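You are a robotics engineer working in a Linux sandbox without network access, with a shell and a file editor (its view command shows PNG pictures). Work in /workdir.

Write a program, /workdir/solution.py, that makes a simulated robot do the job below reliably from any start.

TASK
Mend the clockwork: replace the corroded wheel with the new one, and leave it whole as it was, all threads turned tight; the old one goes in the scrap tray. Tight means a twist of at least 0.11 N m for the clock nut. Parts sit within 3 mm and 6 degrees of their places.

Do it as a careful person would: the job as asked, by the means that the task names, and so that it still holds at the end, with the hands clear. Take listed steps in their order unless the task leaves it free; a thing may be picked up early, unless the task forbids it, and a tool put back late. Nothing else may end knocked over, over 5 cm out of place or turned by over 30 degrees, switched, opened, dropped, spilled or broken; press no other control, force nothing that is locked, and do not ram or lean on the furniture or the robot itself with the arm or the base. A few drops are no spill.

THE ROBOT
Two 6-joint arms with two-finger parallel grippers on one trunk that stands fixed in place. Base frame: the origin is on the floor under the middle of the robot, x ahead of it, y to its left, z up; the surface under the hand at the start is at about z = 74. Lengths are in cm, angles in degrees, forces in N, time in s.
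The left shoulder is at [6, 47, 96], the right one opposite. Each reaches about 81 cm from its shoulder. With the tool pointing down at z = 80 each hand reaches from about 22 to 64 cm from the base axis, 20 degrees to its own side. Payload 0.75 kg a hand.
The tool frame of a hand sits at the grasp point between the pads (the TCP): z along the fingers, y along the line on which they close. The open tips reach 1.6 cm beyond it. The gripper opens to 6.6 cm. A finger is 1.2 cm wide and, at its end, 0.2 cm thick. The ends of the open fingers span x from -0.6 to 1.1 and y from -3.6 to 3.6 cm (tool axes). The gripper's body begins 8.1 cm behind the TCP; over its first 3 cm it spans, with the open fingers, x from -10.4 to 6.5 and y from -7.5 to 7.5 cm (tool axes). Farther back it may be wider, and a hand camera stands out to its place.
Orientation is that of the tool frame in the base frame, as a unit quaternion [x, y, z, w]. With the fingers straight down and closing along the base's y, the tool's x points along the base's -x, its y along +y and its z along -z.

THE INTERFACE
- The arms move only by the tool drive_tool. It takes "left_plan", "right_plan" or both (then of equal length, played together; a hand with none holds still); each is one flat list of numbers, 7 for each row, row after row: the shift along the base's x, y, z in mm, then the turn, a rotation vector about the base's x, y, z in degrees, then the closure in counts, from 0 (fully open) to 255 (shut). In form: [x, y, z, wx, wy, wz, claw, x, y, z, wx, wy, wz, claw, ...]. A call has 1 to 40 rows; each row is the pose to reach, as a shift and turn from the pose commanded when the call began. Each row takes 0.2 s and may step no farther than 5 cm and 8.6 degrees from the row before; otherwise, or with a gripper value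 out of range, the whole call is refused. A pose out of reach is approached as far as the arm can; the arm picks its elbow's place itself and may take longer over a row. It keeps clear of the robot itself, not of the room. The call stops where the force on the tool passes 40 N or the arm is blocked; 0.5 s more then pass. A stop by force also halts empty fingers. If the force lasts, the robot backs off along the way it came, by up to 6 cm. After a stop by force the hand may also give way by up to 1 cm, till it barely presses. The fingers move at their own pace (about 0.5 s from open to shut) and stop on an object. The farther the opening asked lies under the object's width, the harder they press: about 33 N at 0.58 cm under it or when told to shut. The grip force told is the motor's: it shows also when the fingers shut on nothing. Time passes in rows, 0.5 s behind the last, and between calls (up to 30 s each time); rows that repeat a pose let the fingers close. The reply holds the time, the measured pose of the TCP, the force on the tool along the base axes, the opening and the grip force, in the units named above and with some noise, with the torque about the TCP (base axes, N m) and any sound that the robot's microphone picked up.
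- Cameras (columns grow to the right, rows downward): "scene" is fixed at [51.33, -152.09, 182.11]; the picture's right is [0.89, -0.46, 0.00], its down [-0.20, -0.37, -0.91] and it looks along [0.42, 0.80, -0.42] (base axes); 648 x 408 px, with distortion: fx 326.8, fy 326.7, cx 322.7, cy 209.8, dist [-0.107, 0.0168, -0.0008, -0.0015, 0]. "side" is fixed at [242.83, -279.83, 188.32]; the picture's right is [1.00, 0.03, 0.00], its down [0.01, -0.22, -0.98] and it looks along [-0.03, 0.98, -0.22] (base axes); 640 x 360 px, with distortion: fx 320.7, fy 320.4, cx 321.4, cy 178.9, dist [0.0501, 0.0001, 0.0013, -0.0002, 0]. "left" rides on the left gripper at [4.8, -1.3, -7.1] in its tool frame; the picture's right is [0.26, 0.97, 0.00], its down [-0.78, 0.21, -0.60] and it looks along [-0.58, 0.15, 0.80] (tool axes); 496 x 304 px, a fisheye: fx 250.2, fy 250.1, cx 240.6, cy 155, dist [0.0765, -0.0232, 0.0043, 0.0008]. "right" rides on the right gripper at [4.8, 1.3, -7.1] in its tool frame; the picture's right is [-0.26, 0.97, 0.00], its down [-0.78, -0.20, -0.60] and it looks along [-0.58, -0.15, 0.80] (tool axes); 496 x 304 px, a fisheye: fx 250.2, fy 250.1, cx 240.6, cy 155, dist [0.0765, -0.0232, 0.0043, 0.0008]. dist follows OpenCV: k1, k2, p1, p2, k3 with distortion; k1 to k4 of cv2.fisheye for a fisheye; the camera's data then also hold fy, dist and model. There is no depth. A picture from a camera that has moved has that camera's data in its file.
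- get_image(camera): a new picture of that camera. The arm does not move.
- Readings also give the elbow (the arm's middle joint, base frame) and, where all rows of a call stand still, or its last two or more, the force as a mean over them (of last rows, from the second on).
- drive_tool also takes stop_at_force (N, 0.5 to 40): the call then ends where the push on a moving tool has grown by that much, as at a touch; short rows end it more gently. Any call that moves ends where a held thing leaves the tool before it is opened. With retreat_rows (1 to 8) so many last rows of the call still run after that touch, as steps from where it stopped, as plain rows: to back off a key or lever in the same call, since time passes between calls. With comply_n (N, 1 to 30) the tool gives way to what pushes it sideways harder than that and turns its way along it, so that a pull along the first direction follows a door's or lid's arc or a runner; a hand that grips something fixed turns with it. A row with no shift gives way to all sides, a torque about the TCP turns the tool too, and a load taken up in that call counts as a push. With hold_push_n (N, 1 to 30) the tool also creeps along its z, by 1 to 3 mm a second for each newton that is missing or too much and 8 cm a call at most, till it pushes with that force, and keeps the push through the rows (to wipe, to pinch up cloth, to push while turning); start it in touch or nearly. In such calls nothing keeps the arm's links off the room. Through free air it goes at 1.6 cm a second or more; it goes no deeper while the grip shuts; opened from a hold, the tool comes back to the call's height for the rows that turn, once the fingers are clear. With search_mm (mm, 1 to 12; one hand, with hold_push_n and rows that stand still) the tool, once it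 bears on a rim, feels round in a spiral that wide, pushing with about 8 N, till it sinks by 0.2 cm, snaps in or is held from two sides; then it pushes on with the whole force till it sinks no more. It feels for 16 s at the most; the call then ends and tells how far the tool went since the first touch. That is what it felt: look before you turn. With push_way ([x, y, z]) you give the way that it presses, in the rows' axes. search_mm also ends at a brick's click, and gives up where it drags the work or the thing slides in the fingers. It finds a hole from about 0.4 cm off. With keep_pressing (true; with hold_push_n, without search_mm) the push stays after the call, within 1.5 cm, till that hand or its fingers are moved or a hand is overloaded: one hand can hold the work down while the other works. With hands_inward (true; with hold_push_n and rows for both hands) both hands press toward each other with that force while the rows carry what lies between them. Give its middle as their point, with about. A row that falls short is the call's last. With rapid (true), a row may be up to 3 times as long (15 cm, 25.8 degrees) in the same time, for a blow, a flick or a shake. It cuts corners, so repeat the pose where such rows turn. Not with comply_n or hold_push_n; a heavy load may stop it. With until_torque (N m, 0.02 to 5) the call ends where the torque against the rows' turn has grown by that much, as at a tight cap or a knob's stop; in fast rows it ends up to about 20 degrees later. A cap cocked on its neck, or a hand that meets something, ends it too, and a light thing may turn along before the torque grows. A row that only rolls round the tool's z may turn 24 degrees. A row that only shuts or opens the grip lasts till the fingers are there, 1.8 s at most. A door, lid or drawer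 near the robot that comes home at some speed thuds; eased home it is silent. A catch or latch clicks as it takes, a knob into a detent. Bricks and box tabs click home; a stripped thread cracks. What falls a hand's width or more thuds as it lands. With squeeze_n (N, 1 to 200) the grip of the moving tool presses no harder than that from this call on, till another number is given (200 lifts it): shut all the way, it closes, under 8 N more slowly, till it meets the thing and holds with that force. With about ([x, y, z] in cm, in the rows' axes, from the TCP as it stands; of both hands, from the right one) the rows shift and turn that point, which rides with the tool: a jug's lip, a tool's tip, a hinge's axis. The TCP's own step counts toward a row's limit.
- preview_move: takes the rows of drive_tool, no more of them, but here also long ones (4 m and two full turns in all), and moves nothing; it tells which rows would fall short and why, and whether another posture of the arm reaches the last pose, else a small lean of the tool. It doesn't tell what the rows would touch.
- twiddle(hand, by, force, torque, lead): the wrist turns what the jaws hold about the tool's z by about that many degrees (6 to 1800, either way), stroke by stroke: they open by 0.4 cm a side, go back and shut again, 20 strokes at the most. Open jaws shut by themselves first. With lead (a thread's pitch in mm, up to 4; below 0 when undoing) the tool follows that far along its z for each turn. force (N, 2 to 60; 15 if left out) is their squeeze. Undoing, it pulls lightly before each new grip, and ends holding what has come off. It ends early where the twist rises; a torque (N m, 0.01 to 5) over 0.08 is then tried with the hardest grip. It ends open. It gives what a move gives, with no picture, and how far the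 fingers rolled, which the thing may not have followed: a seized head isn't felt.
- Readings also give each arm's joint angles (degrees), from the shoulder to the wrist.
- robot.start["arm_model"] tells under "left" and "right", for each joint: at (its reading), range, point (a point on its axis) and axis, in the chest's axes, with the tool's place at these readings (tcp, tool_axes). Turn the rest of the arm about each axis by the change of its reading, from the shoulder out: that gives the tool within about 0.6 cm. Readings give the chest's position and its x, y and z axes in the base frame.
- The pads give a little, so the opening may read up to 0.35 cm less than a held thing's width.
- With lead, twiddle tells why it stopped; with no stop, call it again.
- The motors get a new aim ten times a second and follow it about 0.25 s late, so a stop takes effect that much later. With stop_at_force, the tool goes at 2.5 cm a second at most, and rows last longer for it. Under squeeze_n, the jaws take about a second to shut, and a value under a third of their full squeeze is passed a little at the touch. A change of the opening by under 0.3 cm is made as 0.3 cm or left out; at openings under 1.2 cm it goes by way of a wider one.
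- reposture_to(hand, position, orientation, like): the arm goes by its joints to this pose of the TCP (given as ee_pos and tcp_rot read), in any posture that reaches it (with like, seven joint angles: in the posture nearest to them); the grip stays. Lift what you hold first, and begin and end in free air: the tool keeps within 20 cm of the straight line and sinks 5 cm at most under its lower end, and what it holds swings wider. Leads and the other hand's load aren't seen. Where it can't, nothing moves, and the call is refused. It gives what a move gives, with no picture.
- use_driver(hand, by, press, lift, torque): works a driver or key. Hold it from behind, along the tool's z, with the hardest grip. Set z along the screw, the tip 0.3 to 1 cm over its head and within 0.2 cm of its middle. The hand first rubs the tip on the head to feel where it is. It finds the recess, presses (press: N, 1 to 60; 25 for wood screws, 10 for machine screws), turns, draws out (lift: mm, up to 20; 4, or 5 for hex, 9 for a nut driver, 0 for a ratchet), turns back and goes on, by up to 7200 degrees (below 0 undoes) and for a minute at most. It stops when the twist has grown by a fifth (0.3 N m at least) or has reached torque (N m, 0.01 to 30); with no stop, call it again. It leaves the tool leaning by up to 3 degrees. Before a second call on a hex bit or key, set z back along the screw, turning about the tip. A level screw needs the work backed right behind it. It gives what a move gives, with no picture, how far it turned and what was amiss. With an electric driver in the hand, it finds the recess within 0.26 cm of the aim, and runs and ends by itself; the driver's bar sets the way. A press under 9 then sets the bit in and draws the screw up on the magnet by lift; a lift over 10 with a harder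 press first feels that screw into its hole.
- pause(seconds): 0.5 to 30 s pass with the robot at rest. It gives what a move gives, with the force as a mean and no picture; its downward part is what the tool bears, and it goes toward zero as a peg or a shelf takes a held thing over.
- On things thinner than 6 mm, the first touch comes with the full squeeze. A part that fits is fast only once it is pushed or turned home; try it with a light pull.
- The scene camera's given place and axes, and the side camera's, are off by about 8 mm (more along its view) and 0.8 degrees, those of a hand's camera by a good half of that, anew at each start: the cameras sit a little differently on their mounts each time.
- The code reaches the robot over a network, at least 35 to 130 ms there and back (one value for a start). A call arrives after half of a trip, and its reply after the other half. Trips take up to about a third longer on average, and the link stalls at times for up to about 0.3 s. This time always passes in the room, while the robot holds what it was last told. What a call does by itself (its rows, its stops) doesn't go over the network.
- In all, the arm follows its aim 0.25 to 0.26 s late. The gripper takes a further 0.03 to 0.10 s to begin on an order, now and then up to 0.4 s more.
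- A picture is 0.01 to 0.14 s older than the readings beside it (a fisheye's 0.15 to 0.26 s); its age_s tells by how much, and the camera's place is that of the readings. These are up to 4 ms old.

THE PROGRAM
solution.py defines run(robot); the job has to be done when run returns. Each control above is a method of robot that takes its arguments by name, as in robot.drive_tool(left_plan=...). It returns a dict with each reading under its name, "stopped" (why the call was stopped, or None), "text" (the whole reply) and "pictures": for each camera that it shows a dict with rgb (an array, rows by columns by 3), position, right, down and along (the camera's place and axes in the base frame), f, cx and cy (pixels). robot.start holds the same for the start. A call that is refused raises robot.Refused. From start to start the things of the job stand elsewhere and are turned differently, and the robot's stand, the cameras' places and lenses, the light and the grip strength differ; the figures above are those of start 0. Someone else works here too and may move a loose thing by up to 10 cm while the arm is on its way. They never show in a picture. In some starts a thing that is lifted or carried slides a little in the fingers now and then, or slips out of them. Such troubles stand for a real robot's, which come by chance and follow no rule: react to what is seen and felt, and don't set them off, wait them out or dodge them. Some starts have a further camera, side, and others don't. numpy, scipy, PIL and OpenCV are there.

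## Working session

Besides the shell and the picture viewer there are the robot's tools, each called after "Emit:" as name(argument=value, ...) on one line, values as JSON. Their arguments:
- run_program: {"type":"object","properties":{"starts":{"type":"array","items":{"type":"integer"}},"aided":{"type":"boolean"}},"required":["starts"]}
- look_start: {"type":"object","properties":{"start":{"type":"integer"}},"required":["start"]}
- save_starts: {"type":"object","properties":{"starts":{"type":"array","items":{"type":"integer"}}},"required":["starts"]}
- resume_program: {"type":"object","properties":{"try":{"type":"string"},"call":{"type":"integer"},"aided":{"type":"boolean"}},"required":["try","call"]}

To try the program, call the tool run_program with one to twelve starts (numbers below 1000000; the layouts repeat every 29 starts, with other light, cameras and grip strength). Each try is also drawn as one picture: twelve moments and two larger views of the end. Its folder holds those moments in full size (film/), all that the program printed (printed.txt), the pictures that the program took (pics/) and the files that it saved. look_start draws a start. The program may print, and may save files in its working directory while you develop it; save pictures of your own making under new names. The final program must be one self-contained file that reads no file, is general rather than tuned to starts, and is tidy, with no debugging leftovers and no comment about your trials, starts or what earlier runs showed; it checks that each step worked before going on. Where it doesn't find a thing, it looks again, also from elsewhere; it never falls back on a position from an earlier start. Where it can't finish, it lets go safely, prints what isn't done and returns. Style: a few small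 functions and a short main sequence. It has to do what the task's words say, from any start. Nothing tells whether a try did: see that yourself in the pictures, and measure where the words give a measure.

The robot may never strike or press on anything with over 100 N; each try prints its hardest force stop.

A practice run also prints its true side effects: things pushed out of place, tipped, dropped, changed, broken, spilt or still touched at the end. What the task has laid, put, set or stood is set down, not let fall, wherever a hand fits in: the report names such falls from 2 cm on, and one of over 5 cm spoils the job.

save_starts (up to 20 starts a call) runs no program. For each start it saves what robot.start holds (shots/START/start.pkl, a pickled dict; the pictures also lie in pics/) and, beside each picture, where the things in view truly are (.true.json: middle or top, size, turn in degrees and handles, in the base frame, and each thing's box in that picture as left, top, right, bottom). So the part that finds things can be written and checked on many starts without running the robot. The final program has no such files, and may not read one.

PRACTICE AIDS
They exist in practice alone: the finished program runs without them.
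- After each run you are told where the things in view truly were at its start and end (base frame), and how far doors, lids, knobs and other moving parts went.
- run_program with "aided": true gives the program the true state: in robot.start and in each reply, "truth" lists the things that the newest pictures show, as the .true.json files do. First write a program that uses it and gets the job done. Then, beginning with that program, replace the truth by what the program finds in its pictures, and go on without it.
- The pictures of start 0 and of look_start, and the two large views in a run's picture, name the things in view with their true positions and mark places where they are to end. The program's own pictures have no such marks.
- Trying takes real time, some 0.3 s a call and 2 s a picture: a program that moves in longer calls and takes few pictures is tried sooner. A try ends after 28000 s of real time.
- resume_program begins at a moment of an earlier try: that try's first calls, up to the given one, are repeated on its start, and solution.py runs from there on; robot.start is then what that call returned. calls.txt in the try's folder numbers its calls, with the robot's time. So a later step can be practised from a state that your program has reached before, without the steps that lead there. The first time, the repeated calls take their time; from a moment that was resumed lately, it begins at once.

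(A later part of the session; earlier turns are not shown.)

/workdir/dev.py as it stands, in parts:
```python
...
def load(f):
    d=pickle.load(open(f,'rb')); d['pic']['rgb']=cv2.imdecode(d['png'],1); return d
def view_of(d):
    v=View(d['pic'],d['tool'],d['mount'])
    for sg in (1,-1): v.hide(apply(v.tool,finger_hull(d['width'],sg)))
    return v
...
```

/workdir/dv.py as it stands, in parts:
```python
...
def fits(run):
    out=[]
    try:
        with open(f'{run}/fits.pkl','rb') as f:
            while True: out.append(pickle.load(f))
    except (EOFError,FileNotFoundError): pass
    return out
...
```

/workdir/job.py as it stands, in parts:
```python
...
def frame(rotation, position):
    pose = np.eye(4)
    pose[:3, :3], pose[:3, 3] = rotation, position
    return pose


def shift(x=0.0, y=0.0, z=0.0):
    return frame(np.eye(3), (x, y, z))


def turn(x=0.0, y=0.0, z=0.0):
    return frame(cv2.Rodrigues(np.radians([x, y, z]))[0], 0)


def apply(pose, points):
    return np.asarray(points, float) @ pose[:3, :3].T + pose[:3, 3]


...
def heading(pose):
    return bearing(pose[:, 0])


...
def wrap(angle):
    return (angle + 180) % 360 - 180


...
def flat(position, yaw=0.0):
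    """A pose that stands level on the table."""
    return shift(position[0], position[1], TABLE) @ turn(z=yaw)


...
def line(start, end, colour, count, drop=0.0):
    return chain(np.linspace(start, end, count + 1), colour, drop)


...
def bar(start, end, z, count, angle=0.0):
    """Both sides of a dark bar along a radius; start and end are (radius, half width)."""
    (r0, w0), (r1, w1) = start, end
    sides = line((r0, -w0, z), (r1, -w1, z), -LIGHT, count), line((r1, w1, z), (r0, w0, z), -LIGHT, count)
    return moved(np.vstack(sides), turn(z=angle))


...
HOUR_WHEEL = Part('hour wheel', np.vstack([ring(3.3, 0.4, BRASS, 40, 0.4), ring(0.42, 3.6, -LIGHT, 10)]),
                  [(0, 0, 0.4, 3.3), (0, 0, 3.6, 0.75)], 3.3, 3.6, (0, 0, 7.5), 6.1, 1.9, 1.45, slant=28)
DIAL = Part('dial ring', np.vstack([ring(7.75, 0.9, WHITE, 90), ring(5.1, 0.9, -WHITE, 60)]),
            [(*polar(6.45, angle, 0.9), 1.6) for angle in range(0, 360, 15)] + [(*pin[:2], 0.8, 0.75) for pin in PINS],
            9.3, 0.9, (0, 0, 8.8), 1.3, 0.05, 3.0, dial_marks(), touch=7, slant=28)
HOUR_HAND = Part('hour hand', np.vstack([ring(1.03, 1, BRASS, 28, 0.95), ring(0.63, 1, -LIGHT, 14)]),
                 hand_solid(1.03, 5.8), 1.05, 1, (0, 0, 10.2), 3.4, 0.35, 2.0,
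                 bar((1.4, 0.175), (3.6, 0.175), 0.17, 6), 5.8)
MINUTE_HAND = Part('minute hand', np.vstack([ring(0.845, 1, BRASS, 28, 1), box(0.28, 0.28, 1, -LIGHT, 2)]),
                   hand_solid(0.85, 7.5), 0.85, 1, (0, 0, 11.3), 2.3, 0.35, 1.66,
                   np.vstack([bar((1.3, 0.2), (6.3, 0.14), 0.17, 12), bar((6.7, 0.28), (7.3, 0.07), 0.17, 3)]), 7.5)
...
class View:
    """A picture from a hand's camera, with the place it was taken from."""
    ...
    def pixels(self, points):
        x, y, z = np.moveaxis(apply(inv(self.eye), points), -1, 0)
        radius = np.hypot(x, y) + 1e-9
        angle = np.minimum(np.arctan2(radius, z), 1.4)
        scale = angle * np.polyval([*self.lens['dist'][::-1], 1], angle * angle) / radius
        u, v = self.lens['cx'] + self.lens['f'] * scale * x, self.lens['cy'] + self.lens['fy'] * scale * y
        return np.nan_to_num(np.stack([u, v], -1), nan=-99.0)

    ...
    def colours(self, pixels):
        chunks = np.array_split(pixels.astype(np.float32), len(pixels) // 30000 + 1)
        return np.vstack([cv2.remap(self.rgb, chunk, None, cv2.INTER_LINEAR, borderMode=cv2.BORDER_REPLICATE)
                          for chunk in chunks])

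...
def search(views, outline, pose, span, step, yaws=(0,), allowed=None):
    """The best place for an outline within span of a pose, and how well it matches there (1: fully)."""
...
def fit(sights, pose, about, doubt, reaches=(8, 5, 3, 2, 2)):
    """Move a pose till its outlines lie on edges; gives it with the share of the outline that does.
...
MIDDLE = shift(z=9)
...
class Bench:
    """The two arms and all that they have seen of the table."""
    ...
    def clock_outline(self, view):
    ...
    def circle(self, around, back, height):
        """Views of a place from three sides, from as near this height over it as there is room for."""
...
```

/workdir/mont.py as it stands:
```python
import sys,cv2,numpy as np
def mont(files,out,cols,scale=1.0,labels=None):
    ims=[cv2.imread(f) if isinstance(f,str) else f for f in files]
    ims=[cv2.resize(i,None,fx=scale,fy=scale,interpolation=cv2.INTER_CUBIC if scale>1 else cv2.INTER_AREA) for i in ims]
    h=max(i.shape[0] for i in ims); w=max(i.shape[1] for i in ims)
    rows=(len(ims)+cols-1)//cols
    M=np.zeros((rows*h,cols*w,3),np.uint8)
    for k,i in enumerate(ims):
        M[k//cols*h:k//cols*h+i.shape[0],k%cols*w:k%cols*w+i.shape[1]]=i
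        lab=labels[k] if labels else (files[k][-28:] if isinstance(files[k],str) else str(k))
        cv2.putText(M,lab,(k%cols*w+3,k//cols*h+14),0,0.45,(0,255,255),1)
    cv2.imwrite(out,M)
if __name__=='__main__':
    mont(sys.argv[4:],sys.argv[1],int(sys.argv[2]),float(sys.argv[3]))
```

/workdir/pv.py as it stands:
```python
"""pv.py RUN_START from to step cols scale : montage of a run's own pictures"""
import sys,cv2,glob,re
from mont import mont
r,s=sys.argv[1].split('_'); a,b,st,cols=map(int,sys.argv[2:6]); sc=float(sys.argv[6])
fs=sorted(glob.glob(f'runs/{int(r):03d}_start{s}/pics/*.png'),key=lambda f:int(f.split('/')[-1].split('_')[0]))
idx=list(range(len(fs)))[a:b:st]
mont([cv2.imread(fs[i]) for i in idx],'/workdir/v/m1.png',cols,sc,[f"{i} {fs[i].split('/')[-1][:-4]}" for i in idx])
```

Emit:
run_program(starts=[129,130,132,133,134,136,138,140,141,142,143,144])

```text
start 129: the program ran to its end; ended at 1120 s after 941 calls; force stops 0; side effects: none; picture: runs/072_start129/film.png
truly, at the start (base frame, cm): clock movement middle [47.4, -9.7, 80.8], turned -112.0 degrees; hour wheel middle [47.4, -9.7, 83.3], turned -112.0 degrees; new wheel middle [56.4, 26.0, 74.9], turned -9.0 degrees; dial ring middle [48.0, -9.9, 83.2], turned -112.0 degrees; minute hand middle [50.4, -10.9, 85.8], turned -112.0 degrees; hour hand middle [49.5, -10.5, 84.7], turned -112.0 degrees; clock nut middle [47.4, -9.7, 87.1], turned -112.0 degrees; corroded wheel middle [45.8, -5.8, 81.7], turned -112.0 degrees; scrap tray top [52.0, -46.0, 74.4], turned -90.0 degrees; scrap tray middle [52.0, -46.0, 75.2], turned -90.0 degrees
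truly, at the end (base frame, cm): clock movement middle [47.4, -9.7, 80.8], turned -112.0 degrees; hour wheel middle [47.4, -9.6, 83.3], turned -122.0 degrees; new wheel middle [45.8, -5.7, 81.7], turned 75.0 degrees; dial ring middle [48.0, -9.9, 83.2], turned -112.0 degrees; minute hand middle [50.4, -10.9, 85.8], turned -113.0 degrees; hour hand middle [49.6, -10.5, 84.7], turned -110.0 degrees; clock nut middle [47.4, -9.7, 87.1], turned -34.0 degrees; corroded wheel middle [52.1, -46.0, 75.3], turned -134.0 degrees; scrap tray top [52.0, -46.0, 74.4], turned -90.0 degrees; scrap tray middle [52.0, -46.0, 75.2], turned -90.0 degrees
The clock is mended.

start 130: the program ran to its end; ended at 1197 s after 995 calls; force stops 0; side effects: none; picture: runs/072_start130/film.png
truly, at the start (base frame, cm): clock movement middle [41.1, -1.9, 80.8], turned -89.0 degrees; hour wheel middle [41.1, -1.9, 83.3], turned -89.0 degrees; new wheel middle [50.9, 19.9, 74.9], turned -102.0 degrees; dial ring middle [41.8, -1.9, 83.2], turned -89.0 degrees; minute hand middle [44.4, -1.8, 85.8], turned -89.0 degrees; hour hand middle [43.4, -1.9, 84.7], turned -89.0 degrees; clock nut middle [41.1, -1.9, 87.1], turned -89.0 degrees; corroded wheel middle [38.0, 1.0, 81.7], turned -89.0 degrees; scrap tray top [43.7, -24.1, 74.4], turned -33.0 degrees; scrap tray middle [43.7, -24.1, 75.2], turned -33.0 degrees
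truly, at the end (base frame, cm): clock movement middle [41.1, -1.9, 80.8], turned -89.0 degrees; hour wheel middle [41.1, -1.9, 83.3], turned -76.0 degrees; new wheel middle [38.0, 1.0, 81.7], turned -144.0 degrees; dial ring middle [41.8, -1.9, 83.2], turned -89.0 degrees; minute hand middle [44.4, -1.8, 85.8], turned -89.0 degrees; hour hand middle [43.4, -1.8, 84.7], turned -88.0 degrees; clock nut middle [41.1, -1.9, 87.1], turned -67.0 degrees; corroded wheel middle [43.7, -24.2, 75.3], turned -180.0 degrees; scrap tray top [43.7, -24.1, 74.4], turned -33.0 degrees; scrap tray middle [43.7, -24.1, 75.2], turned -33.0 degrees; leaflet middle [66.8, -45.2, 87.3], turned -92.0 degrees
The clock is mended.

start 132: the program ran to its end; ended at 1230 s after 1072 calls; force stops 0; side effects: none; picture: runs/072_start132/film.png
truly, at the start (base frame, cm): clock movement middle [43.6, -2.8, 80.8], turned -71.0 degrees; hour wheel middle [43.6, -2.8, 83.3], turned -71.0 degrees; new wheel middle [52.4, 20.5, 74.9], turned 108.0 degrees; dial ring middle [44.2, -2.6, 83.2], turned -71.0 degrees; minute hand middle [46.7, -1.7, 85.8], turned -71.0 degrees; hour hand middle [45.8, -2.0, 84.7], turned -71.0 degrees; clock nut middle [43.6, -2.8, 87.1], turned -71.0 degrees; corroded wheel middle [39.8, -1.0, 81.7], turned -71.0 degrees; scrap tray top [52.0, -36.0, 74.4], turned -90.0 degrees
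truly, at the end (base frame, cm): clock movement middle [43.6, -2.8, 80.8], turned -71.0 degrees; hour wheel middle [43.6, -2.8, 83.3], turned -76.0 degrees; new wheel middle [39.8, -1.0, 81.7], turned 157.0 degrees; dial ring middle [44.2, -2.6, 83.2], turned -71.0 degrees; minute hand middle [46.6, -1.7, 85.8], turned -70.0 degrees; hour hand middle [45.7, -2.0, 84.7], turned -70.0 degrees; clock nut middle [43.6, -2.8, 87.1], turned -8.0 degrees; corroded wheel middle [52.0, -36.2, 75.3], turned 30.0 degrees; scrap tray top [52.0, -36.0, 74.4], turned -90.0 degrees; scrap tray middle [52.0, -36.0, 75.2], turned -90.0 degrees
The clock is mended.

start 133: the program ran to its end; ended at 1252 s after 1156 calls; force stops 0; side effects: none; picture: runs/072_start133/film.png
truly, at the start (base frame, cm): clock movement middle [46.5, 9.6, 80.8], turned -116.0 degrees; hour wheel middle [46.5, 9.6, 83.3], turned -116.0 degrees; new wheel middle [35.8, 32.6, 74.9], turned 149.0 degrees; dial ring middle [47.1, 9.3, 83.2], turned -116.0 degrees; minute hand middle [49.5, 8.2, 85.8], turned -116.0 degrees; hour hand middle [48.6, 8.6, 84.7], turned -116.0 degrees; clock nut middle [46.5, 9.6, 87.1], turned -116.0 degrees; corroded wheel middle [45.1, 13.6, 81.7], turned -116.0 degrees; scrap tray top [52.0, -36.0, 74.4], turned -90.0 degrees
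truly, at the end (base frame, cm): clock movement middle [46.5, 9.6, 80.8], turned -116.0 degrees; hour wheel middle [46.5, 9.6, 83.3], turned -116.0 degrees; new wheel middle [45.1, 13.6, 81.7], turned 109.0 degrees; dial ring middle [47.1, 9.3, 83.2], turned -116.0 degrees; minute hand middle [49.4, 8.1, 85.8], turned -117.0 degrees; hour hand middle [48.6, 8.7, 84.7], turned -115.0 degrees; clock nut middle [46.5, 9.6, 87.1], turned -99.0 degrees; corroded wheel middle [52.3, -36.1, 75.3], turned -166.0 degrees; scrap tray top [52.0, -36.0, 74.4], turned -90.0 degrees; scrap tray middle [52.0, -36.0, 75.2], turned -90.0 degrees
The clock is mended.

start 134: the program ran to its end; ended at 1255 s after 1029 calls; force stops 0; side effects: none; picture: runs/072_start134/film.png
truly, at the start (base frame, cm): clock movement middle [42.7, -14.1, 80.8], turned -65.0 degrees; hour wheel middle [42.7, -14.1, 83.3], turned -65.0 degrees; new wheel middle [39.9, 6.8, 74.9], turned 134.0 degrees; dial ring middle [43.4, -13.8, 83.2], turned -65.0 degrees; minute hand middle [45.7, -12.7, 85.8], turned -65.0 degrees; hour hand middle [44.8, -13.1, 84.7], turned -65.0 degrees; clock nut middle [42.7, -14.1, 87.1], turned -65.0 degrees; corroded wheel middle [38.8, -12.7, 81.7], turned -65.0 degrees; scrap tray top [47.0, -41.0, 74.4], turned -90.0 degrees
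truly, at the end (base frame, cm): clock movement middle [42.7, -14.1, 80.8], turned -65.0 degrees; hour wheel middle [42.7, -14.1, 83.3], turned -48.0 degrees; new wheel middle [38.8, -12.7, 81.7], turned 40.0 degrees; dial ring middle [43.4, -13.8, 83.2], turned -65.0 degrees; minute hand middle [45.8, -12.8, 85.8], turned -67.0 degrees; hour hand middle [44.8, -13.1, 84.7], turned -64.0 degrees; clock nut middle [42.7, -14.1, 87.1], turned -47.0 degrees; corroded wheel middle [47.1, -41.4, 75.3], turned -30.0 degrees; scrap tray top [47.0, -41.0, 74.4], turned -90.0 degrees; scrap tray middle [47.0, -41.0, 75.2], turned -90.0 degrees
truly, parts that move: wool winder cone turns from 0 (shut) to 360 (open) degrees: 0 at the start, 0 to 0 on the way, 0 at the end
The clock is mended.

start 136: the program ran to its end; ended at 1099 s after 962 calls; force stops 0; side effects: none; picture: runs/072_start136/film.png
truly, at the start (base frame, cm): clock movement middle [44.7, -12.4, 80.8], turned -36.0 degrees; hour wheel middle [44.7, -12.4, 83.3], turned -36.0 degrees; new wheel middle [44.1, 19.8, 74.9], turned 92.0 degrees; dial ring middle [45.1, -11.9, 83.2], turned -36.0 degrees; minute hand middle [46.7, -9.8, 85.8], turned -36.0 degrees; hour hand middle [46.1, -10.6, 84.7], turned -36.0 degrees; clock nut middle [44.7, -12.4, 87.1], turned -36.0 degrees; corroded wheel middle [40.5, -13.1, 81.7], turned -36.0 degrees; scrap tray top [52.0, -46.0, 74.4], turned -90.0 degrees; scrap tray middle [52.0, -46.0, 75.2], turned -90.0 degrees
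truly, at the end (base frame, cm): clock movement middle [44.7, -12.4, 80.8], turned -36.0 degrees; hour wheel middle [44.7, -12.4, 83.3], turned -48.0 degrees; new wheel middle [40.6, -13.1, 81.7], turned 9.0 degrees; dial ring middle [45.1, -11.9, 83.2], turned -36.0 degrees; minute hand middle [46.7, -9.8, 85.8], turned -38.0 degrees; hour hand middle [46.1, -10.6, 84.7], turned -36.0 degrees; clock nut middle [44.7, -12.4, 87.1], turned -45.0 degrees; corroded wheel middle [52.2, -46.0, 75.3], turned 32.0 degrees; scrap tray top [52.0, -46.0, 74.4], turned -90.0 degrees; scrap tray middle [52.0, -46.0, 75.2], turned -90.0 degrees
The clock is mended.

start 138: the program ran to its end; ended at 1184 s after 1017 calls; force stops 0; side effects: none; picture: runs/072_start138/film.png
truly, at the start (base frame, cm): clock movement middle [48.0, 6.4, 80.8], turned -76.0 degrees; hour wheel middle [48.0, 6.4, 83.3], turned -76.0 degrees; new wheel middle [46.8, 33.2, 74.9], turned 125.0 degrees; dial ring middle [48.7, 6.6, 83.2], turned -76.0 degrees; minute hand middle [51.2, 7.2, 85.8], turned -76.0 degrees; hour hand middle [50.3, 7.0, 84.7], turned -76.0 degrees; clock nut middle [48.0, 6.4, 87.1], turned -76.0 degrees; corroded wheel middle [44.5, 8.6, 81.7], turned -76.0 degrees; scrap tray top [59.6, -16.9, 74.4], turned 174.0 degrees; scrap tray middle [59.6, -16.9, 75.2], turned 174.0 degrees
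truly, at the end (base frame, cm): clock movement middle [48.0, 6.4, 80.8], turned -76.0 degrees; hour wheel middle [48.1, 6.4, 83.3], turned -62.0 degrees; new wheel middle [44.5, 8.6, 81.7], turned 109.0 degrees; dial ring middle [48.7, 6.5, 83.2], turned -77.0 degrees; minute hand middle [51.3, 7.1, 85.8], turned -79.0 degrees; hour hand middle [50.3, 7.0, 84.7], turned -75.0 degrees; clock nut middle [48.0, 6.4, 87.1], turned -58.0 degrees; corroded wheel middle [59.9, -16.9, 75.3], turned -118.0 degrees; scrap tray top [59.6, -16.9, 74.4], turned 174.0 degrees
The clock is mended.

start 140: the program ran to its end; ended at 1134 s after 975 calls; force stops 0; side effects: none; picture: runs/072_start140/film.png
truly, at the start (base frame, cm): clock movement middle [39.0, 0.0, 80.8], turned -89.0 degrees; hour wheel middle [39.0, 0.0, 83.3], turned -89.0 degrees; new wheel middle [38.6, 21.3, 74.9], turned 87.0 degrees; dial ring middle [39.6, 0.1, 83.2], turned -89.0 degrees; minute hand middle [42.3, 0.1, 85.8], turned -89.0 degrees; hour hand middle [41.3, 0.1, 84.7], turned -89.0 degrees; clock nut middle [39.0, 0.0, 87.1], turned -89.0 degrees; corroded wheel middle [35.9, 3.0, 81.7], turned -89.0 degrees; scrap tray top [42.0, -36.0, 74.4], turned -90.0 degrees; scrap tray middle [42.0, -36.0, 75.2], turned -90.0 degrees; leaflet middle [64.1, 24.5, 87.3], turned 90.0 degrees; leaflet middle [64.4, -30.5, 87.3], turned -92.0 degrees
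truly, at the end (base frame, cm): clock movement middle [39.0, 0.0, 80.8], turned -89.0 degrees; hour wheel middle [39.0, 0.0, 83.3], turned -84.0 degrees; new wheel middle [36.0, 3.0, 81.7], turned 89.0 degrees; dial ring middle [39.6, 0.0, 83.2], turned -89.0 degrees; minute hand middle [42.3, 0.0, 85.8], turned -90.0 degrees; hour hand middle [41.3, -0.1, 84.7], turned -93.0 degrees; clock nut middle [39.0, 0.0, 87.1], turned 112.0 degrees; corroded wheel middle [42.2, -36.0, 75.3], turned 150.0 degrees; scrap tray top [42.0, -36.0, 74.4], turned -90.0 degrees; scrap tray middle [42.0, -36.0, 75.2], turned -90.0 degrees; leaflet middle [64.4, -30.5, 87.3], turned -92.0 degrees; leaflet middle [64.1, 24.5, 87.3], turned 90.0 degrees
The clock is mended.

start 141: the program ran to its end; ended at 1189 s after 1021 calls; force stops 0; side effects: none; picture: runs/072_start141/film.png
truly, at the start (base frame, cm): clock movement middle [39.0, -6.3, 80.8], turned -82.0 degrees; hour wheel middle [39.0, -6.3, 83.3], turned -82.0 degrees; new wheel middle [40.3, 12.5, 74.9], turned -164.0 degrees; dial ring middle [39.7, -6.2, 83.2], turned -82.0 degrees; minute hand middle [42.3, -5.9, 85.8], turned -82.0 degrees; hour hand middle [41.3, -6.0, 84.7], turned -82.0 degrees; clock nut middle [39.0, -6.3, 87.1], turned -82.0 degrees; corroded wheel middle [35.7, -3.8, 81.7], turned -82.0 degrees; scrap tray top [47.0, -46.0, 74.4], turned -90.0 degrees; leaflet middle [69.1, 14.5, 87.3], turned 90.0 degrees
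truly, at the end (base frame, cm): clock movement middle [39.0, -6.3, 80.8], turned -82.0 degrees; hour wheel middle [39.0, -6.3, 83.3], turned -77.0 degrees; new wheel middle [35.7, -3.8, 81.7], turned -156.0 degrees; dial ring middle [39.7, -6.2, 83.2], turned -82.0 degrees; minute hand middle [42.3, -6.0, 85.8], turned -84.0 degrees; hour hand middle [41.3, -5.9, 84.7], turned -79.0 degrees; clock nut middle [39.0, -6.3, 87.1], turned -78.0 degrees; corroded wheel middle [47.4, -46.3, 75.3], turned -149.0 degrees; scrap tray top [47.0, -46.0, 74.4], turned -90.0 degrees; scrap tray middle [47.0, -46.0, 75.2], turned -90.0 degrees; leaflet middle [68.3, -40.3, 87.3], turned -95.0 degrees
The clock is mended.

start 142: the program ran to its end; ended at 1079 s after 863 calls; force stops 0; side effects: none; picture: runs/072_start142/film.png
truly, at the start (base frame, cm): clock movement middle [47.0, -5.9, 80.8], turned -106.0 degrees; hour wheel middle [47.0, -5.9, 83.3], turned -106.0 degrees; new wheel middle [53.4, 34.7, 74.9], turned -32.0 degrees; dial ring middle [47.7, -6.1, 83.2], turned -106.0 degrees; minute hand middle [50.2, -6.8, 85.8], turned -106.0 degrees; hour hand middle [49.3, -6.5, 84.7], turned -106.0 degrees; clock nut middle [47.0, -5.9, 87.1], turned -106.0 degrees; corroded wheel middle [45.0, -2.2, 81.7], turned -106.0 degrees; scrap tray top [57.0, -31.0, 74.4], turned -90.0 degrees; scrap tray middle [57.0, -31.0, 75.2], turned -90.0 degrees
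truly, at the end (base frame, cm): clock movement middle [47.0, -5.9, 80.8], turned -106.0 degrees; hour wheel middle [47.0, -5.9, 83.3], turned -118.0 degrees; new wheel middle [45.0, -2.3, 81.7], turned -76.0 degrees; dial ring middle [47.7, -6.1, 83.2], turned -106.0 degrees; minute hand middle [42.0, -23.4, 74.5], turned -103.0 degrees; hour hand middle [49.2, -6.5, 84.8], turned -105.0 degrees; clock nut middle [34.2, -21.7, 74.7], turned -141.0 degrees; corroded wheel middle [57.1, -31.1, 75.3], turned -150.0 degrees; scrap tray top [57.0, -31.0, 74.4], turned -90.0 degrees; scrap tray middle [57.0, -31.0, 75.2], turned -90.0 degrees
truly, parts that move: wool winder cone turns from 0 (shut) to 360 (open) degrees: 0 at the start, 0 to 0 on the way, 0 at the end
Stopped: the hour hand does not show on the dial. Not done: put the front back and tighten the nut; set the minute hand to twelve.

start 143: the program ran to its end; ended at 1081 s after 936 calls; force stops 0; side effects: none; picture: runs/072_start143/film.png
truly, at the start (base frame, cm): clock movement middle [40.6, -10.4, 80.8], turned -110.0 degrees; hour wheel middle [40.6, -10.4, 83.3], turned -110.0 degrees; new wheel middle [34.0, 12.7, 74.9], turned -108.0 degrees; dial ring middle [41.3, -10.6, 83.2], turned -110.0 degrees; minute hand middle [43.7, -11.5, 85.8], turned -110.0 degrees; hour hand middle [42.8, -11.2, 84.7], turned -110.0 degrees; clock nut middle [40.6, -10.4, 87.1], turned -110.0 degrees; corroded wheel middle [38.9, -6.6, 81.7], turned -110.0 degrees; scrap tray top [47.0, -51.0, 74.4], turned -90.0 degrees; leaflet middle [69.1, 9.5, 87.3], turned 90.0 degrees; scrap tray middle [47.0, -51.0, 75.2], turned -90.0 degrees
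truly, at the end (base frame, cm): clock movement middle [40.6, -10.4, 80.8], turned -110.0 degrees; hour wheel middle [40.7, -10.4, 83.3], turned -115.0 degrees; new wheel middle [38.9, -6.6, 81.7], turned -69.0 degrees; dial ring middle [41.3, -10.6, 83.2], turned -110.0 degrees; corroded wheel middle [47.2, -51.1, 75.3], turned -149.0 degrees; scrap tray top [47.0, -51.0, 74.4], turned -90.0 degrees; scrap tray middle [47.0, -51.0, 75.2], turned -90.0 degrees
The clock is mended.

start 144: the program ran to its end; ended at 1182 s after 1000 calls; force stops 0; side effects: none; picture: runs/072_start144/film.png
truly, at the start (base frame, cm): clock movement middle [42.4, 6.5, 80.8], turned -110.0 degrees; hour wheel middle [42.4, 6.5, 83.3], turned -110.0 degrees; new wheel middle [53.5, 33.5, 74.9], turned -44.0 degrees; dial ring middle [43.0, 6.3, 83.2], turned -110.0 degrees; minute hand middle [45.5, 5.4, 85.8], turned -110.0 degrees; hour hand middle [44.5, 5.7, 84.7], turned -110.0 degrees; clock nut middle [42.4, 6.5, 87.1], turned -110.0 degrees; corroded wheel middle [40.6, 10.3, 81.7], turned -110.0 degrees; scrap tray top [52.0, -36.0, 74.4], turned -90.0 degrees
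truly, at the end (base frame, cm): clock movement middle [42.4, 6.5, 80.8], turned -110.0 degrees; hour wheel middle [42.4, 6.5, 83.3], turned -101.0 degrees; new wheel middle [40.6, 10.3, 81.7], turned -23.0 degrees; dial ring middle [43.0, 6.3, 83.2], turned -110.0 degrees; minute hand middle [45.4, 5.2, 85.8], turned -112.0 degrees; hour hand middle [44.6, 5.8, 84.7], turned -109.0 degrees; clock nut middle [42.4, 6.5, 87.1], turned -177.0 degrees; corroded wheel middle [52.5, -36.0, 75.3], turned -101.0 degrees; scrap tray top [52.0, -36.0, 74.4], turned -90.0 degrees; scrap tray middle [52.0, -36.0, 75.2], turned -90.0 degrees
The clock is mended.
```

```bash
cd /workdir; cmp job.py solution.py && echo same; grep get_image runs/072_start142/calls.txt | awk '{printf "%d:%s(%s) ", NR-1,$1,$2}' | tail -c 600; echo; python3 pv.py 72_142 -16 1000 1 4 0.8
```

```text
same
.4) 35:400(510.9) 36:454(564.8) 37:459(573.0) 38:462(579.9) 39:472(589.7) 40:497(618.0) 41:502(625.8) 42:507(636.5) 43:521(649.7) 44:546(686.1) 45:555(695.3) 46:577(724.2) 47:588(735.1) 48:597(745.8) 49:600(748.2) 50:615(761.5) 51:625(778.2) 52:634(787.1) 53:647(803.1) 54:650(804.9) 55:682(839.2) 56:689(850.7) 57:704(869.9) 58:708(876.1) 59:712(882.3) 60:717(904.6) 61:722(912.4) 62:727(920.4) 63:731(940.1) 64:743(951.6) 65:755(966.6) 66:758(969.0) 67:778(985.0) 68:785(997.2) 69:798(1009.5) 70:809(1022.8) 71:813(1025.7) 72:842(1053.3) 73:848(1059.7) 74:852(1064.3) 75:856(1069.1) 76:858(1070.9) 
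```

View /workdir/v/m1.png

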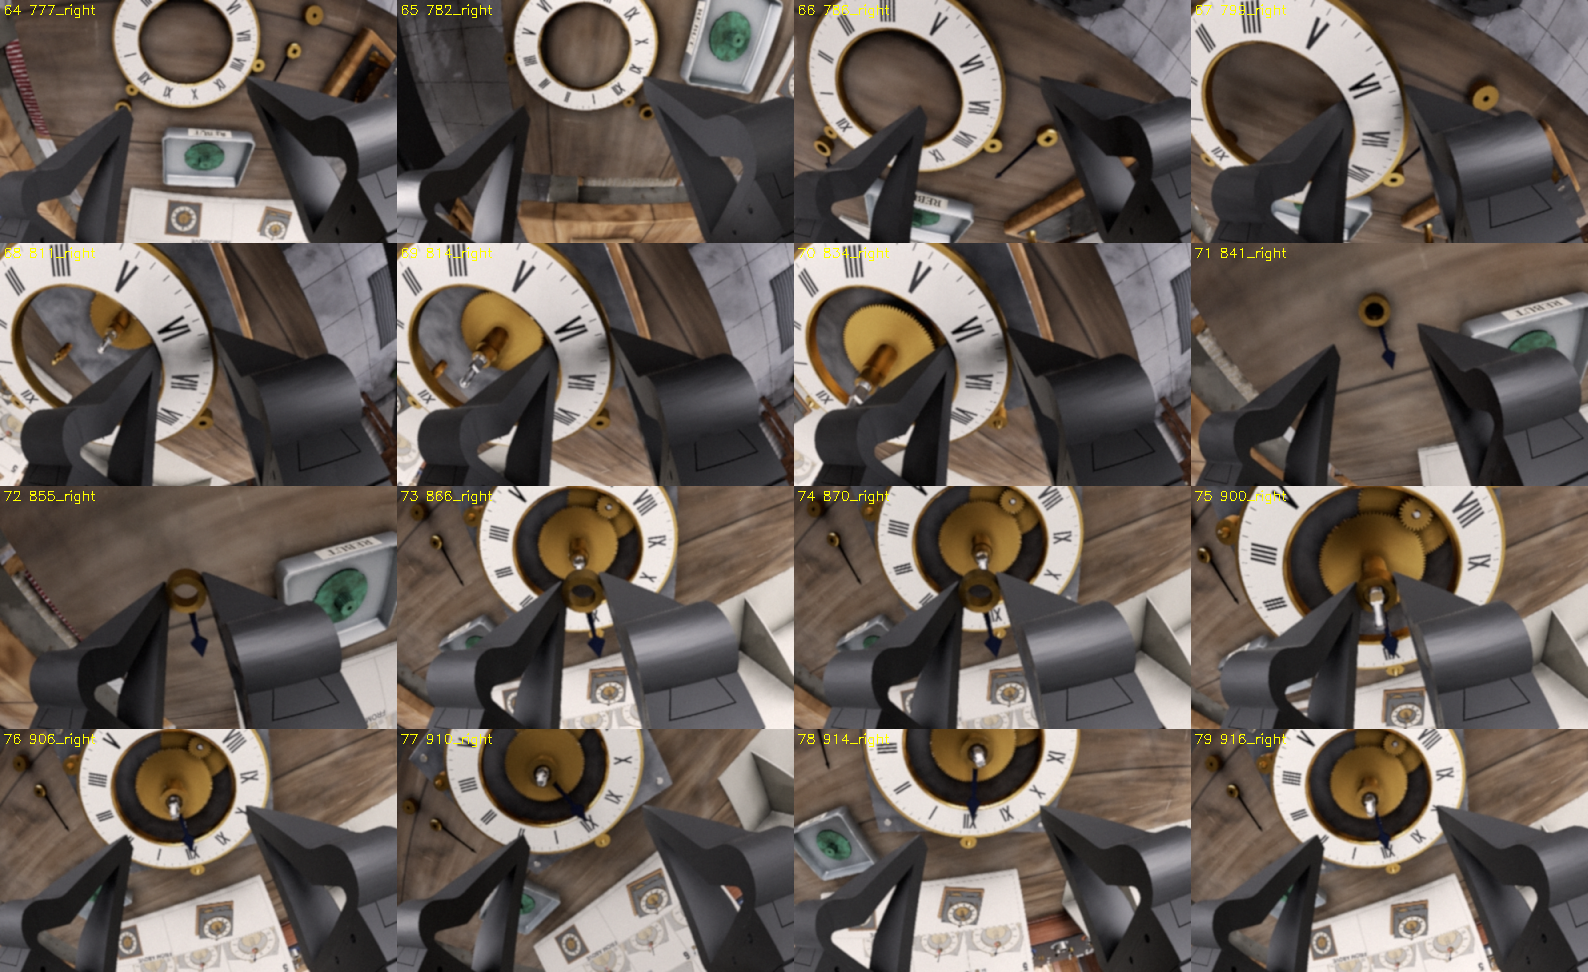

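```bash
cd /workdir; cat runs/072_start142/pics/906_right.json; python3 - <<'E'
import glob,cv2
from mont import mont
ims=[cv2.resize(cv2.imread(f'runs/072_start142/pics/{n}_right.png')[0:220,110:330],None,fx=2.4,fy=2.4,interpolation=cv2.INTER_CUBIC) for n in (855,906,910,914,916,841)]
mont(ims,'v/m1.png',3,1,['']*6)
E
grep -h "hand_angle" runs/06[07]*/log.txt | grep -v see_clock | cut -c1-150 | head -40
```

```text
{"position": [43.18, -3.64, 98.29], "right": [0.5408, 0.8409, 0.0223], "down": [0.66, -0.4406, 0.6085], "along": [0.5215, -0.3144, -0.7932], "f": 250.2, "cx": 240.6, "cy": 155.0, "fy": 250.1, "dist": [0.0765, -0.0232, 0.0043, 0.0008], "model": "fisheye", "age_s": 0.239}  [63] search hand_angle<straighten<fit_hour_hand score 0.96 at [ 40.17 -10.76  84.21] yaw -10
  [63] fit hand_angle<straighten<fit_hour_hand share 0.92 at [ 40.17 -10.76  84.21] yaw -9.7 tilt 0.1 moved [ 0.    0.   -0.    0.    0.    0.42]
  [65] search hand_angle<straighten<fit_hour_hand score 0.99 at [ 40.22 -10.76  84.19] yaw -20
  [65] fit hand_angle<straighten<fit_hour_hand share 0.92 at [ 40.22 -10.76  84.19] yaw -18.8 tilt 0.1 moved [ 0.    0.   -0.    0.    0.    1.31]
  [67] search hand_angle<fit_hour_hand<rebuild score 0.99 at [ 40.19 -10.78  84.21] yaw -20
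  [67] fit hand_angle<fit_hour_hand<rebuild share 1.00 at [ 40.19 -10.78  84.21] yaw -19.3 tilt 0.1 moved [ 0.    0.   -0.    0.    0.    0.29]
  [78] search hand_angle<straighten<set_minute_hand score 1.00 at [ 40.21 -10.77  85.28] yaw -28
  [78] fit hand_angle<straighten<set_minute_hand share 1.00 at [ 40.21 -10.77  85.27] yaw -27.6 tilt 0.2 moved [-0.    0.   -0.    0.07  0.12  0.57]
  [80] search hand_angle<straighten<set_minute_hand score 1.00 at [ 40.19 -10.78  85.24] yaw -21
  [80] fit hand_angle<straighten<set_minute_hand share 1.00 at [ 40.19 -10.78  85.24] yaw -20.3 tilt 0.2 moved [-0.    0.   -0.    0.05  0.13  0.69]
  [64] search hand_angle<straighten<fit_hour_hand score 1.00 at [43.11  6.48 84.17] yaw -25
  [64] fit hand_angle<straighten<fit_hour_hand share 0.92 at [43.11  6.48 84.17] yaw -24.0 tilt 0.1 moved [ 0.    0.   -0.    0.   -0.    1.33]
  [66] search hand_angle<straighten<fit_hour_hand score 1.00 at [43.1   6.54 84.13] yaw -18
  [66] fit hand_angle<straighten<fit_hour_hand share 0.92 at [43.1   6.55 84.13] yaw -17.3 tilt 0.1 moved [0.   0.   0.   0.   0.   0.65]
  [68] search hand_angle<straighten<fit_hour_hand score 0.98 at [43.12  6.5  84.19] yaw -18
  [68] fit hand_angle<straighten<fit_hour_hand share 0.83 at [43.12  6.5  84.19] yaw -18.7 tilt 0.1 moved [ 0.    0.    0.   -0.    0.   -0.37]
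  [70] search hand_angle<fit_hour_hand<rebuild score 0.98 at [43.13  6.5  84.16] yaw -19
  [70] fit hand_angle<fit_hour_hand<rebuild share 0.67 at [43.13  6.5  84.16] yaw -19.3 tilt 0.1 moved [ 0.    0.   -0.    0.    0.   -0.02]
  [81] search hand_angle<straighten<set_minute_hand score 1.00 at [43.12  6.5  85.27] yaw -28
  [81] fit hand_angle<straighten<set_minute_hand share 0.93 at [43.12  6.5  85.27] yaw -27.8 tilt 0.1 moved [ 0.    0.   -0.    0.01  0.03  0.52]
  [83] search hand_angle<straighten<set_minute_hand score 1.00 at [43.14  6.51 85.25] yaw -22
  [83] fit hand_angle<straighten<set_minute_hand share 1.00 at [43.14  6.51 85.25] yaw -21.7 tilt 0.2 moved [-0.    0.   -0.    0.05  0.11  0.6 ]
  [63] search hand_angle<straighten<fit_hour_hand score 0.24 at [47.2  -4.69 84.18] yaw 13
  [63] fit hand_angle<straighten<fit_hour_hand share 0.17 at [47.2  -4.69 84.18] yaw 16.4 tilt 0.1 moved [-0.    0.   -0.    0.    0.    3.62]
  [64] search hand_angle<straighten<fit_hour_hand score 0.54 at [47.22 -4.79 84.16] yaw 15
  [64] fit hand_angle<straighten<fit_hour_hand share 0.67 at [47.22 -4.79 84.16] yaw 16.7 tilt 0.1 moved [-0.    0.   -0.    0.    0.    1.53]
  [66] search hand_angle<fit_hour_hand<rebuild score 0.37 at [47.19 -4.72 84.12] yaw 15
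  [66] fit hand_angle<fit_hour_hand<rebuild share 0.33 at [47.19 -4.72 84.12] yaw 16.0 tilt 0.1 moved [-0.    0.   -0.    0.    0.    0.86]
  [67] search hand_angle<fit_hour_hand<rebuild score 0.60 at [47.23 -4.77 84.15] yaw 14
  [67] fit hand_angle<fit_hour_hand<rebuild share 0.75 at [47.23 -4.77 84.15] yaw 15.8 tilt 0.1 moved [-0.    0.   -0.    0.    0.01  1.68]
  [78] search hand_angle<straighten<set_minute_hand score 1.00 at [47.24 -4.69 85.24] yaw 7
  [78] fit hand_angle<straighten<set_minute_hand share 1.00 at [47.24 -4.69 85.24] yaw 7.7 tilt 0.1 moved [-0.   -0.   -0.   -0.01  0.11  0.49]
  [80] search hand_angle<straighten<set_minute_hand score 1.00 at [47.22 -4.65 85.27] yaw 14
  [80] fit hand_angle<straighten<set_minute_hand share 0.86 at [47.22 -4.65 85.27] yaw 14.1 tilt 0.2 moved [-0.   -0.   -0.   -0.02  0.09  0.34]
  [82] search hand_angle<straighten<set_minute_hand score 1.00 at [47.19 -4.71 85.25] yaw 15
  [82] fit hand_angle<straighten<set_minute_hand share 1.00 at [47.19 -4.71 85.25] yaw 15.8 tilt 0.2 moved [-0.   -0.   -0.   -0.03  0.12  0.7 ]
  [58] search hand_angle<straighten<fit_hour_hand score 1.00 at [41.51 -3.65 84.25] yaw -7
  [58] fit hand_angle<straighten<fit_hour_hand share 0.83 at [41.51 -3.65 84.25] yaw -5.9 tilt 0.1 moved [ 0.    0.   -0.    0.    0.    0.61]
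  [60] search hand_angle<fit_hour_hand<rebuild score 0.97 at [41.52 -3.64 84.28] yaw -6
  [60] fit hand_angle<fit_hour_hand<rebuild share 1.00 at [41.52 -3.64 84.28] yaw -4.7 tilt 0.0 moved [-0.   -0.    0.    0.    0.    1.24]
```

View /workdir/v/m1.png

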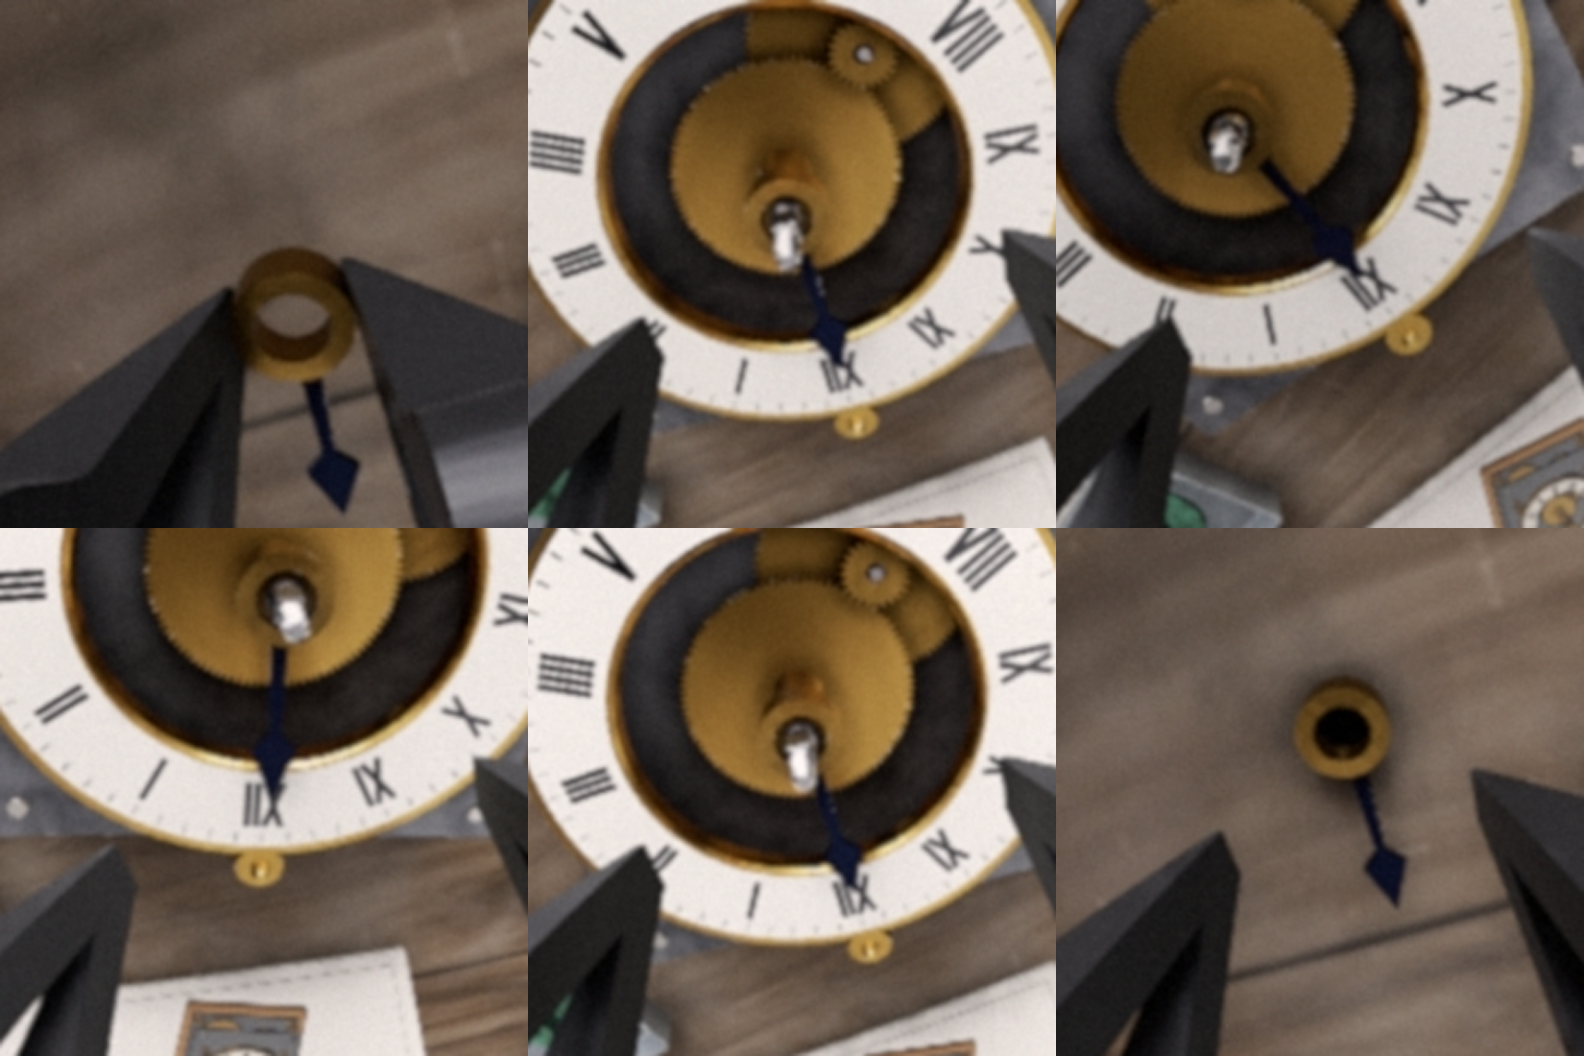

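```bash
cd /workdir; cat > t24.py <<'E'
from dv import *
cases=[]
for run in sorted(glob.glob('/workdir/runs/0[3-7]*')):
    F=fits(run); clocks={f[1]:f[4] for f in F if f[0].startswith('see_clock<hand_angle')}
    for f in F:
        if f[0].startswith('hand_angle') and f[1] in clocks:
            try: d=load(f'{run}/snap_{f[1]:03d}.pkl')
            except Exception: continue
            part=HOUR_HAND if f[4][2,3]<84.8 else MINUTE_HAND
            t=d['truth']
            if part.name in t and 'clock movement' in t:
                cases.append((run.split('/')[-1],f[1],part.name,clocks[f[1]],wrap(t[part.name]['yaw']-t['clock movement']['yaw']),f[4]))
pickle.dump(cases,open('hands.pkl','wb')); print(len(cases),sum(c[2]=='hour hand' for c in cases))
X,Y=np.meshgrid(np.arange(0,6.6,0.01),np.arange(1.2,-1.2,-0.01)); acc=[]
for run,n,name,clock,tr,pose in cases:
    if name!='hour hand': continue
    v=view_of(load(f'runs/{run}/snap_{n:03d}.pkl'))
    acc.append(v.colours(v.pixels(apply(clock@shift(*HOUR_HAND.seat)@turn(z=tr),np.stack([X,Y,0*X+0.17],-1)))))
im=np.median(acc,0); im=(255*(im/255)**0.55).astype(np.uint8)[...,::-1].copy()
for x in range(7): cv2.line(im,(x*100,0),(x*100,20),(0,0,255),1)
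for r,w in ((3.8,0.17),(4.4,0.62),(5.7,0.03),(1.4,0.175),(3.6,0.175)):
    for s in 1,-1: cv2.circle(im,(int(r*100),int(120+s*w*100)),2,(0,0,255),-1)
cv2.imwrite('v/m1.png',cv2.resize(im,None,fx=1.8,fy=1.8))
E
python3 t24.py
```

```text
198 101
```

View /workdir/v/m1.png

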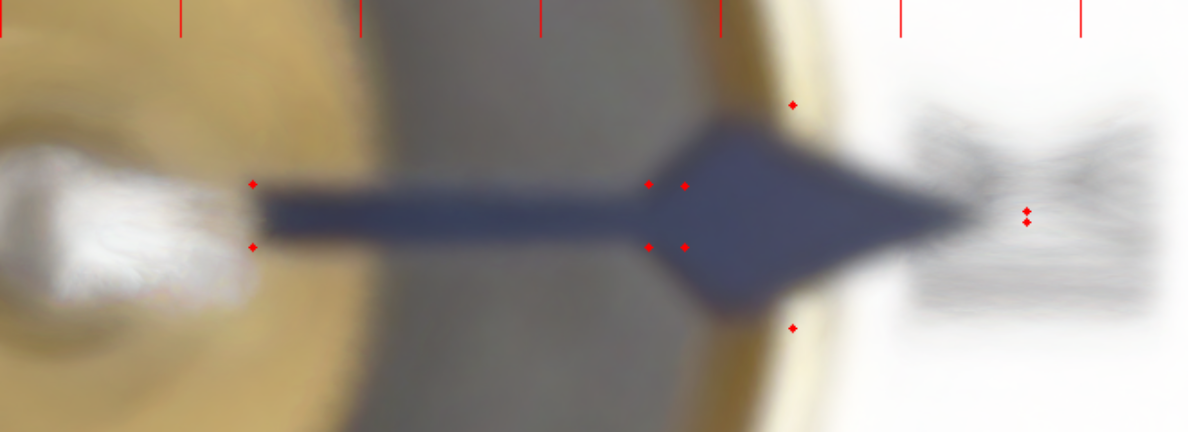

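```bash
cd /workdir; cat > t25.py <<'E'
from dv import *
import json
cases=[(r,n,view_of(load(f'runs/{r}/snap_{n:03d}.pkl')),c,tr) for r,n,name,c,tr,p in pickle.load(open('hands.pkl','rb')) if name=='hour hand']
b=Bench.__new__(Bench); b.fitted={DIAL,HOUR_WHEEL}
for n in 906,910,914,916:
    j=json.load(open(f'runs/072_start142/pics/{n}_right.json')); j['rgb']=cv2.imread(f'runs/072_start142/pics/{n}_right.png')[...,::-1].copy()
    v=View(j,frame(np.transpose([j['right'],j['down'],j['along']]),j['position']),np.eye(4)); b.clock=flat((47,-5.9),-16); o=b.clock_outline(v)
    best=max((fit([(v,o)],c,c@MIDDLE,(2,2,2,4,4,4),(12,10,8,5,3,2,2)) for c in [search([v],o[::3],shift(z=z)@b.clock,5,0.25,range(-12,13,3))[0] for z in (-2,-1,0,1,2)]),key=lambda x:x[1])
    print(n,best[1]); cases.append(('142',n,v,best[0],1))
def col(m,c): m=m.copy(); m[:,6:9]=c; return m
shaft=bar((1.4,0.175),(3.6,0.175),0.17,6); s3=bar((1.6,0.175),(3.5,0.16),0.17,3); tip=bar((4.25,0.51),(5.1,0.17),0.17,4); tip5=bar((4.15,0.55),(5.2,0.13),0.17,5)
BL=(-0.9,-0.3,0.5)
V={'old':shaft,'tip':tip,'tip5':tip5,'shaft+tip':np.vstack([shaft,tip]),'s3+tip':np.vstack([s3,tip]),'shaft+tip5':np.vstack([shaft,tip5]),'blue all':col(np.vstack([shaft,tip]),BL),'red all':col(np.vstack([shaft,tip]),(-1,0,0)),'red tip':col(tip,(-1,0,0))}
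for k,marks in V.items():
    R=[]
    for r,n,v,c,tr in cases:
        pose,score=search([v],marks,c@shift(*HOUR_HAND.seat),0,0.13,np.arange(-30,30,0.5))
        pose,share=fit([(v,marks)],pose,pose,(0.01,0.02,0.02,0.1,0.5,5),(3,2,2))
        R.append((score,share,wrap(heading(pose)-heading(c)-tr)))
    R=np.array(R); ok=R[:,:2].min(1)>0.5
    print(f'{k:12s} ok {ok.sum()}/{len(R)} min score p5 {np.percentile(R[:,0],5):.2f} share p5 {np.percentile(R[:,1],5):.2f} err mean {R[ok,2].mean():.2f} sd {R[ok,2].std():.2f} max {abs(R[ok,2]).max():.1f}','142:',R[-4:].round(1).tolist(),[(cases[i][0],cases[i][1],round(cases[i][4])) for i in np.where(~ok)[0]][:4])
E
python3 t25.py
```

```text
906 0.7777777777777778
910 0.9051724137931034
914 0.8888888888888888
916 0.8132780082987552
old          ok 98/105 min score p5 0.58 share p5 0.50 err mean 0.01 sd 0.83 max 2.0 142: [[0.8, 0.5, 0.3], [0.6, 0.5, 0.3], [0.5, 0.5, 0.9], [0.7, 0.3, 0.3]] [('053_start68', 67, 0), ('060_start87', 63, 1), ('060_start87', 66, 1), ('142', 906, 1)]
tip          ok 104/105 min score p5 1.00 share p5 0.75 err mean 0.02 sd 0.50 max 1.3 142: [[1.0, 1.0, 0.2], [1.0, 0.8, 0.3], [1.0, 1.0, 0.4], [1.0, 0.9, 0.3]] [('060_start87', 64, 1)]
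tip5         ok 103/105 min score p5 0.86 share p5 0.62 err mean 0.00 sd 0.51 max 1.3 142: [[1.0, 1.0, 0.1], [1.0, 0.8, 0.2], [1.0, 0.7, 0.4], [1.0, 0.8, 0.1]] [('054_start78', 63, -2), ('060_start87', 64, 1)]
shaft+tip    ok 104/105 min score p5 0.73 share p5 0.60 err mean 0.05 sd 0.55 max 1.4 142: [[0.9, 0.7, 0.2], [0.7, 0.6, 0.3], [0.7, 0.7, 0.4], [0.8, 0.6, 0.3]] [('060_start87', 63, 1)]
s3+tip       ok 105/105 min score p5 0.74 share p5 0.71 err mean 0.04 sd 0.54 max 1.4 142: [[0.9, 0.7, 0.2], [0.9, 0.7, 0.3], [0.7, 0.7, 0.4], [0.9, 0.6, 0.3]] []
shaft+tip5   ok 104/105 min score p5 0.75 share p5 0.59 err mean 0.04 sd 0.55 max 1.5 142: [[0.9, 0.7, 0.2], [0.8, 0.6, 0.3], [0.7, 0.6, 0.4], [0.8, 0.5, 0.1]] [('060_start87', 63, 1)]
blue all     ok 105/105 min score p5 1.00 share p5 0.85 err mean 0.05 sd 0.54 max 1.4 142: [[1.0, 0.8, 0.3], [1.0, 0.9, 0.3], [1.0, 1.0, 0.4], [1.0, 0.8, 0.3]] []
red all      ok 105/105 min score p5 0.97 share p5 0.80 err mean 0.04 sd 0.54 max 1.5 142: [[1.0, 0.8, 0.2], [1.0, 0.8, 0.3], [1.0, 1.0, 0.4], [1.0, 0.8, 0.3]] []
red tip      ok 104/105 min score p5 1.00 share p5 0.75 err mean 0.02 sd 0.50 max 1.3 142: [[1.0, 1.0, 0.2], [1.0, 0.8, 0.2], [1.0, 1.0, 0.4], [1.0, 0.9, 0.3]] [('060_start87', 64, 1)]
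```

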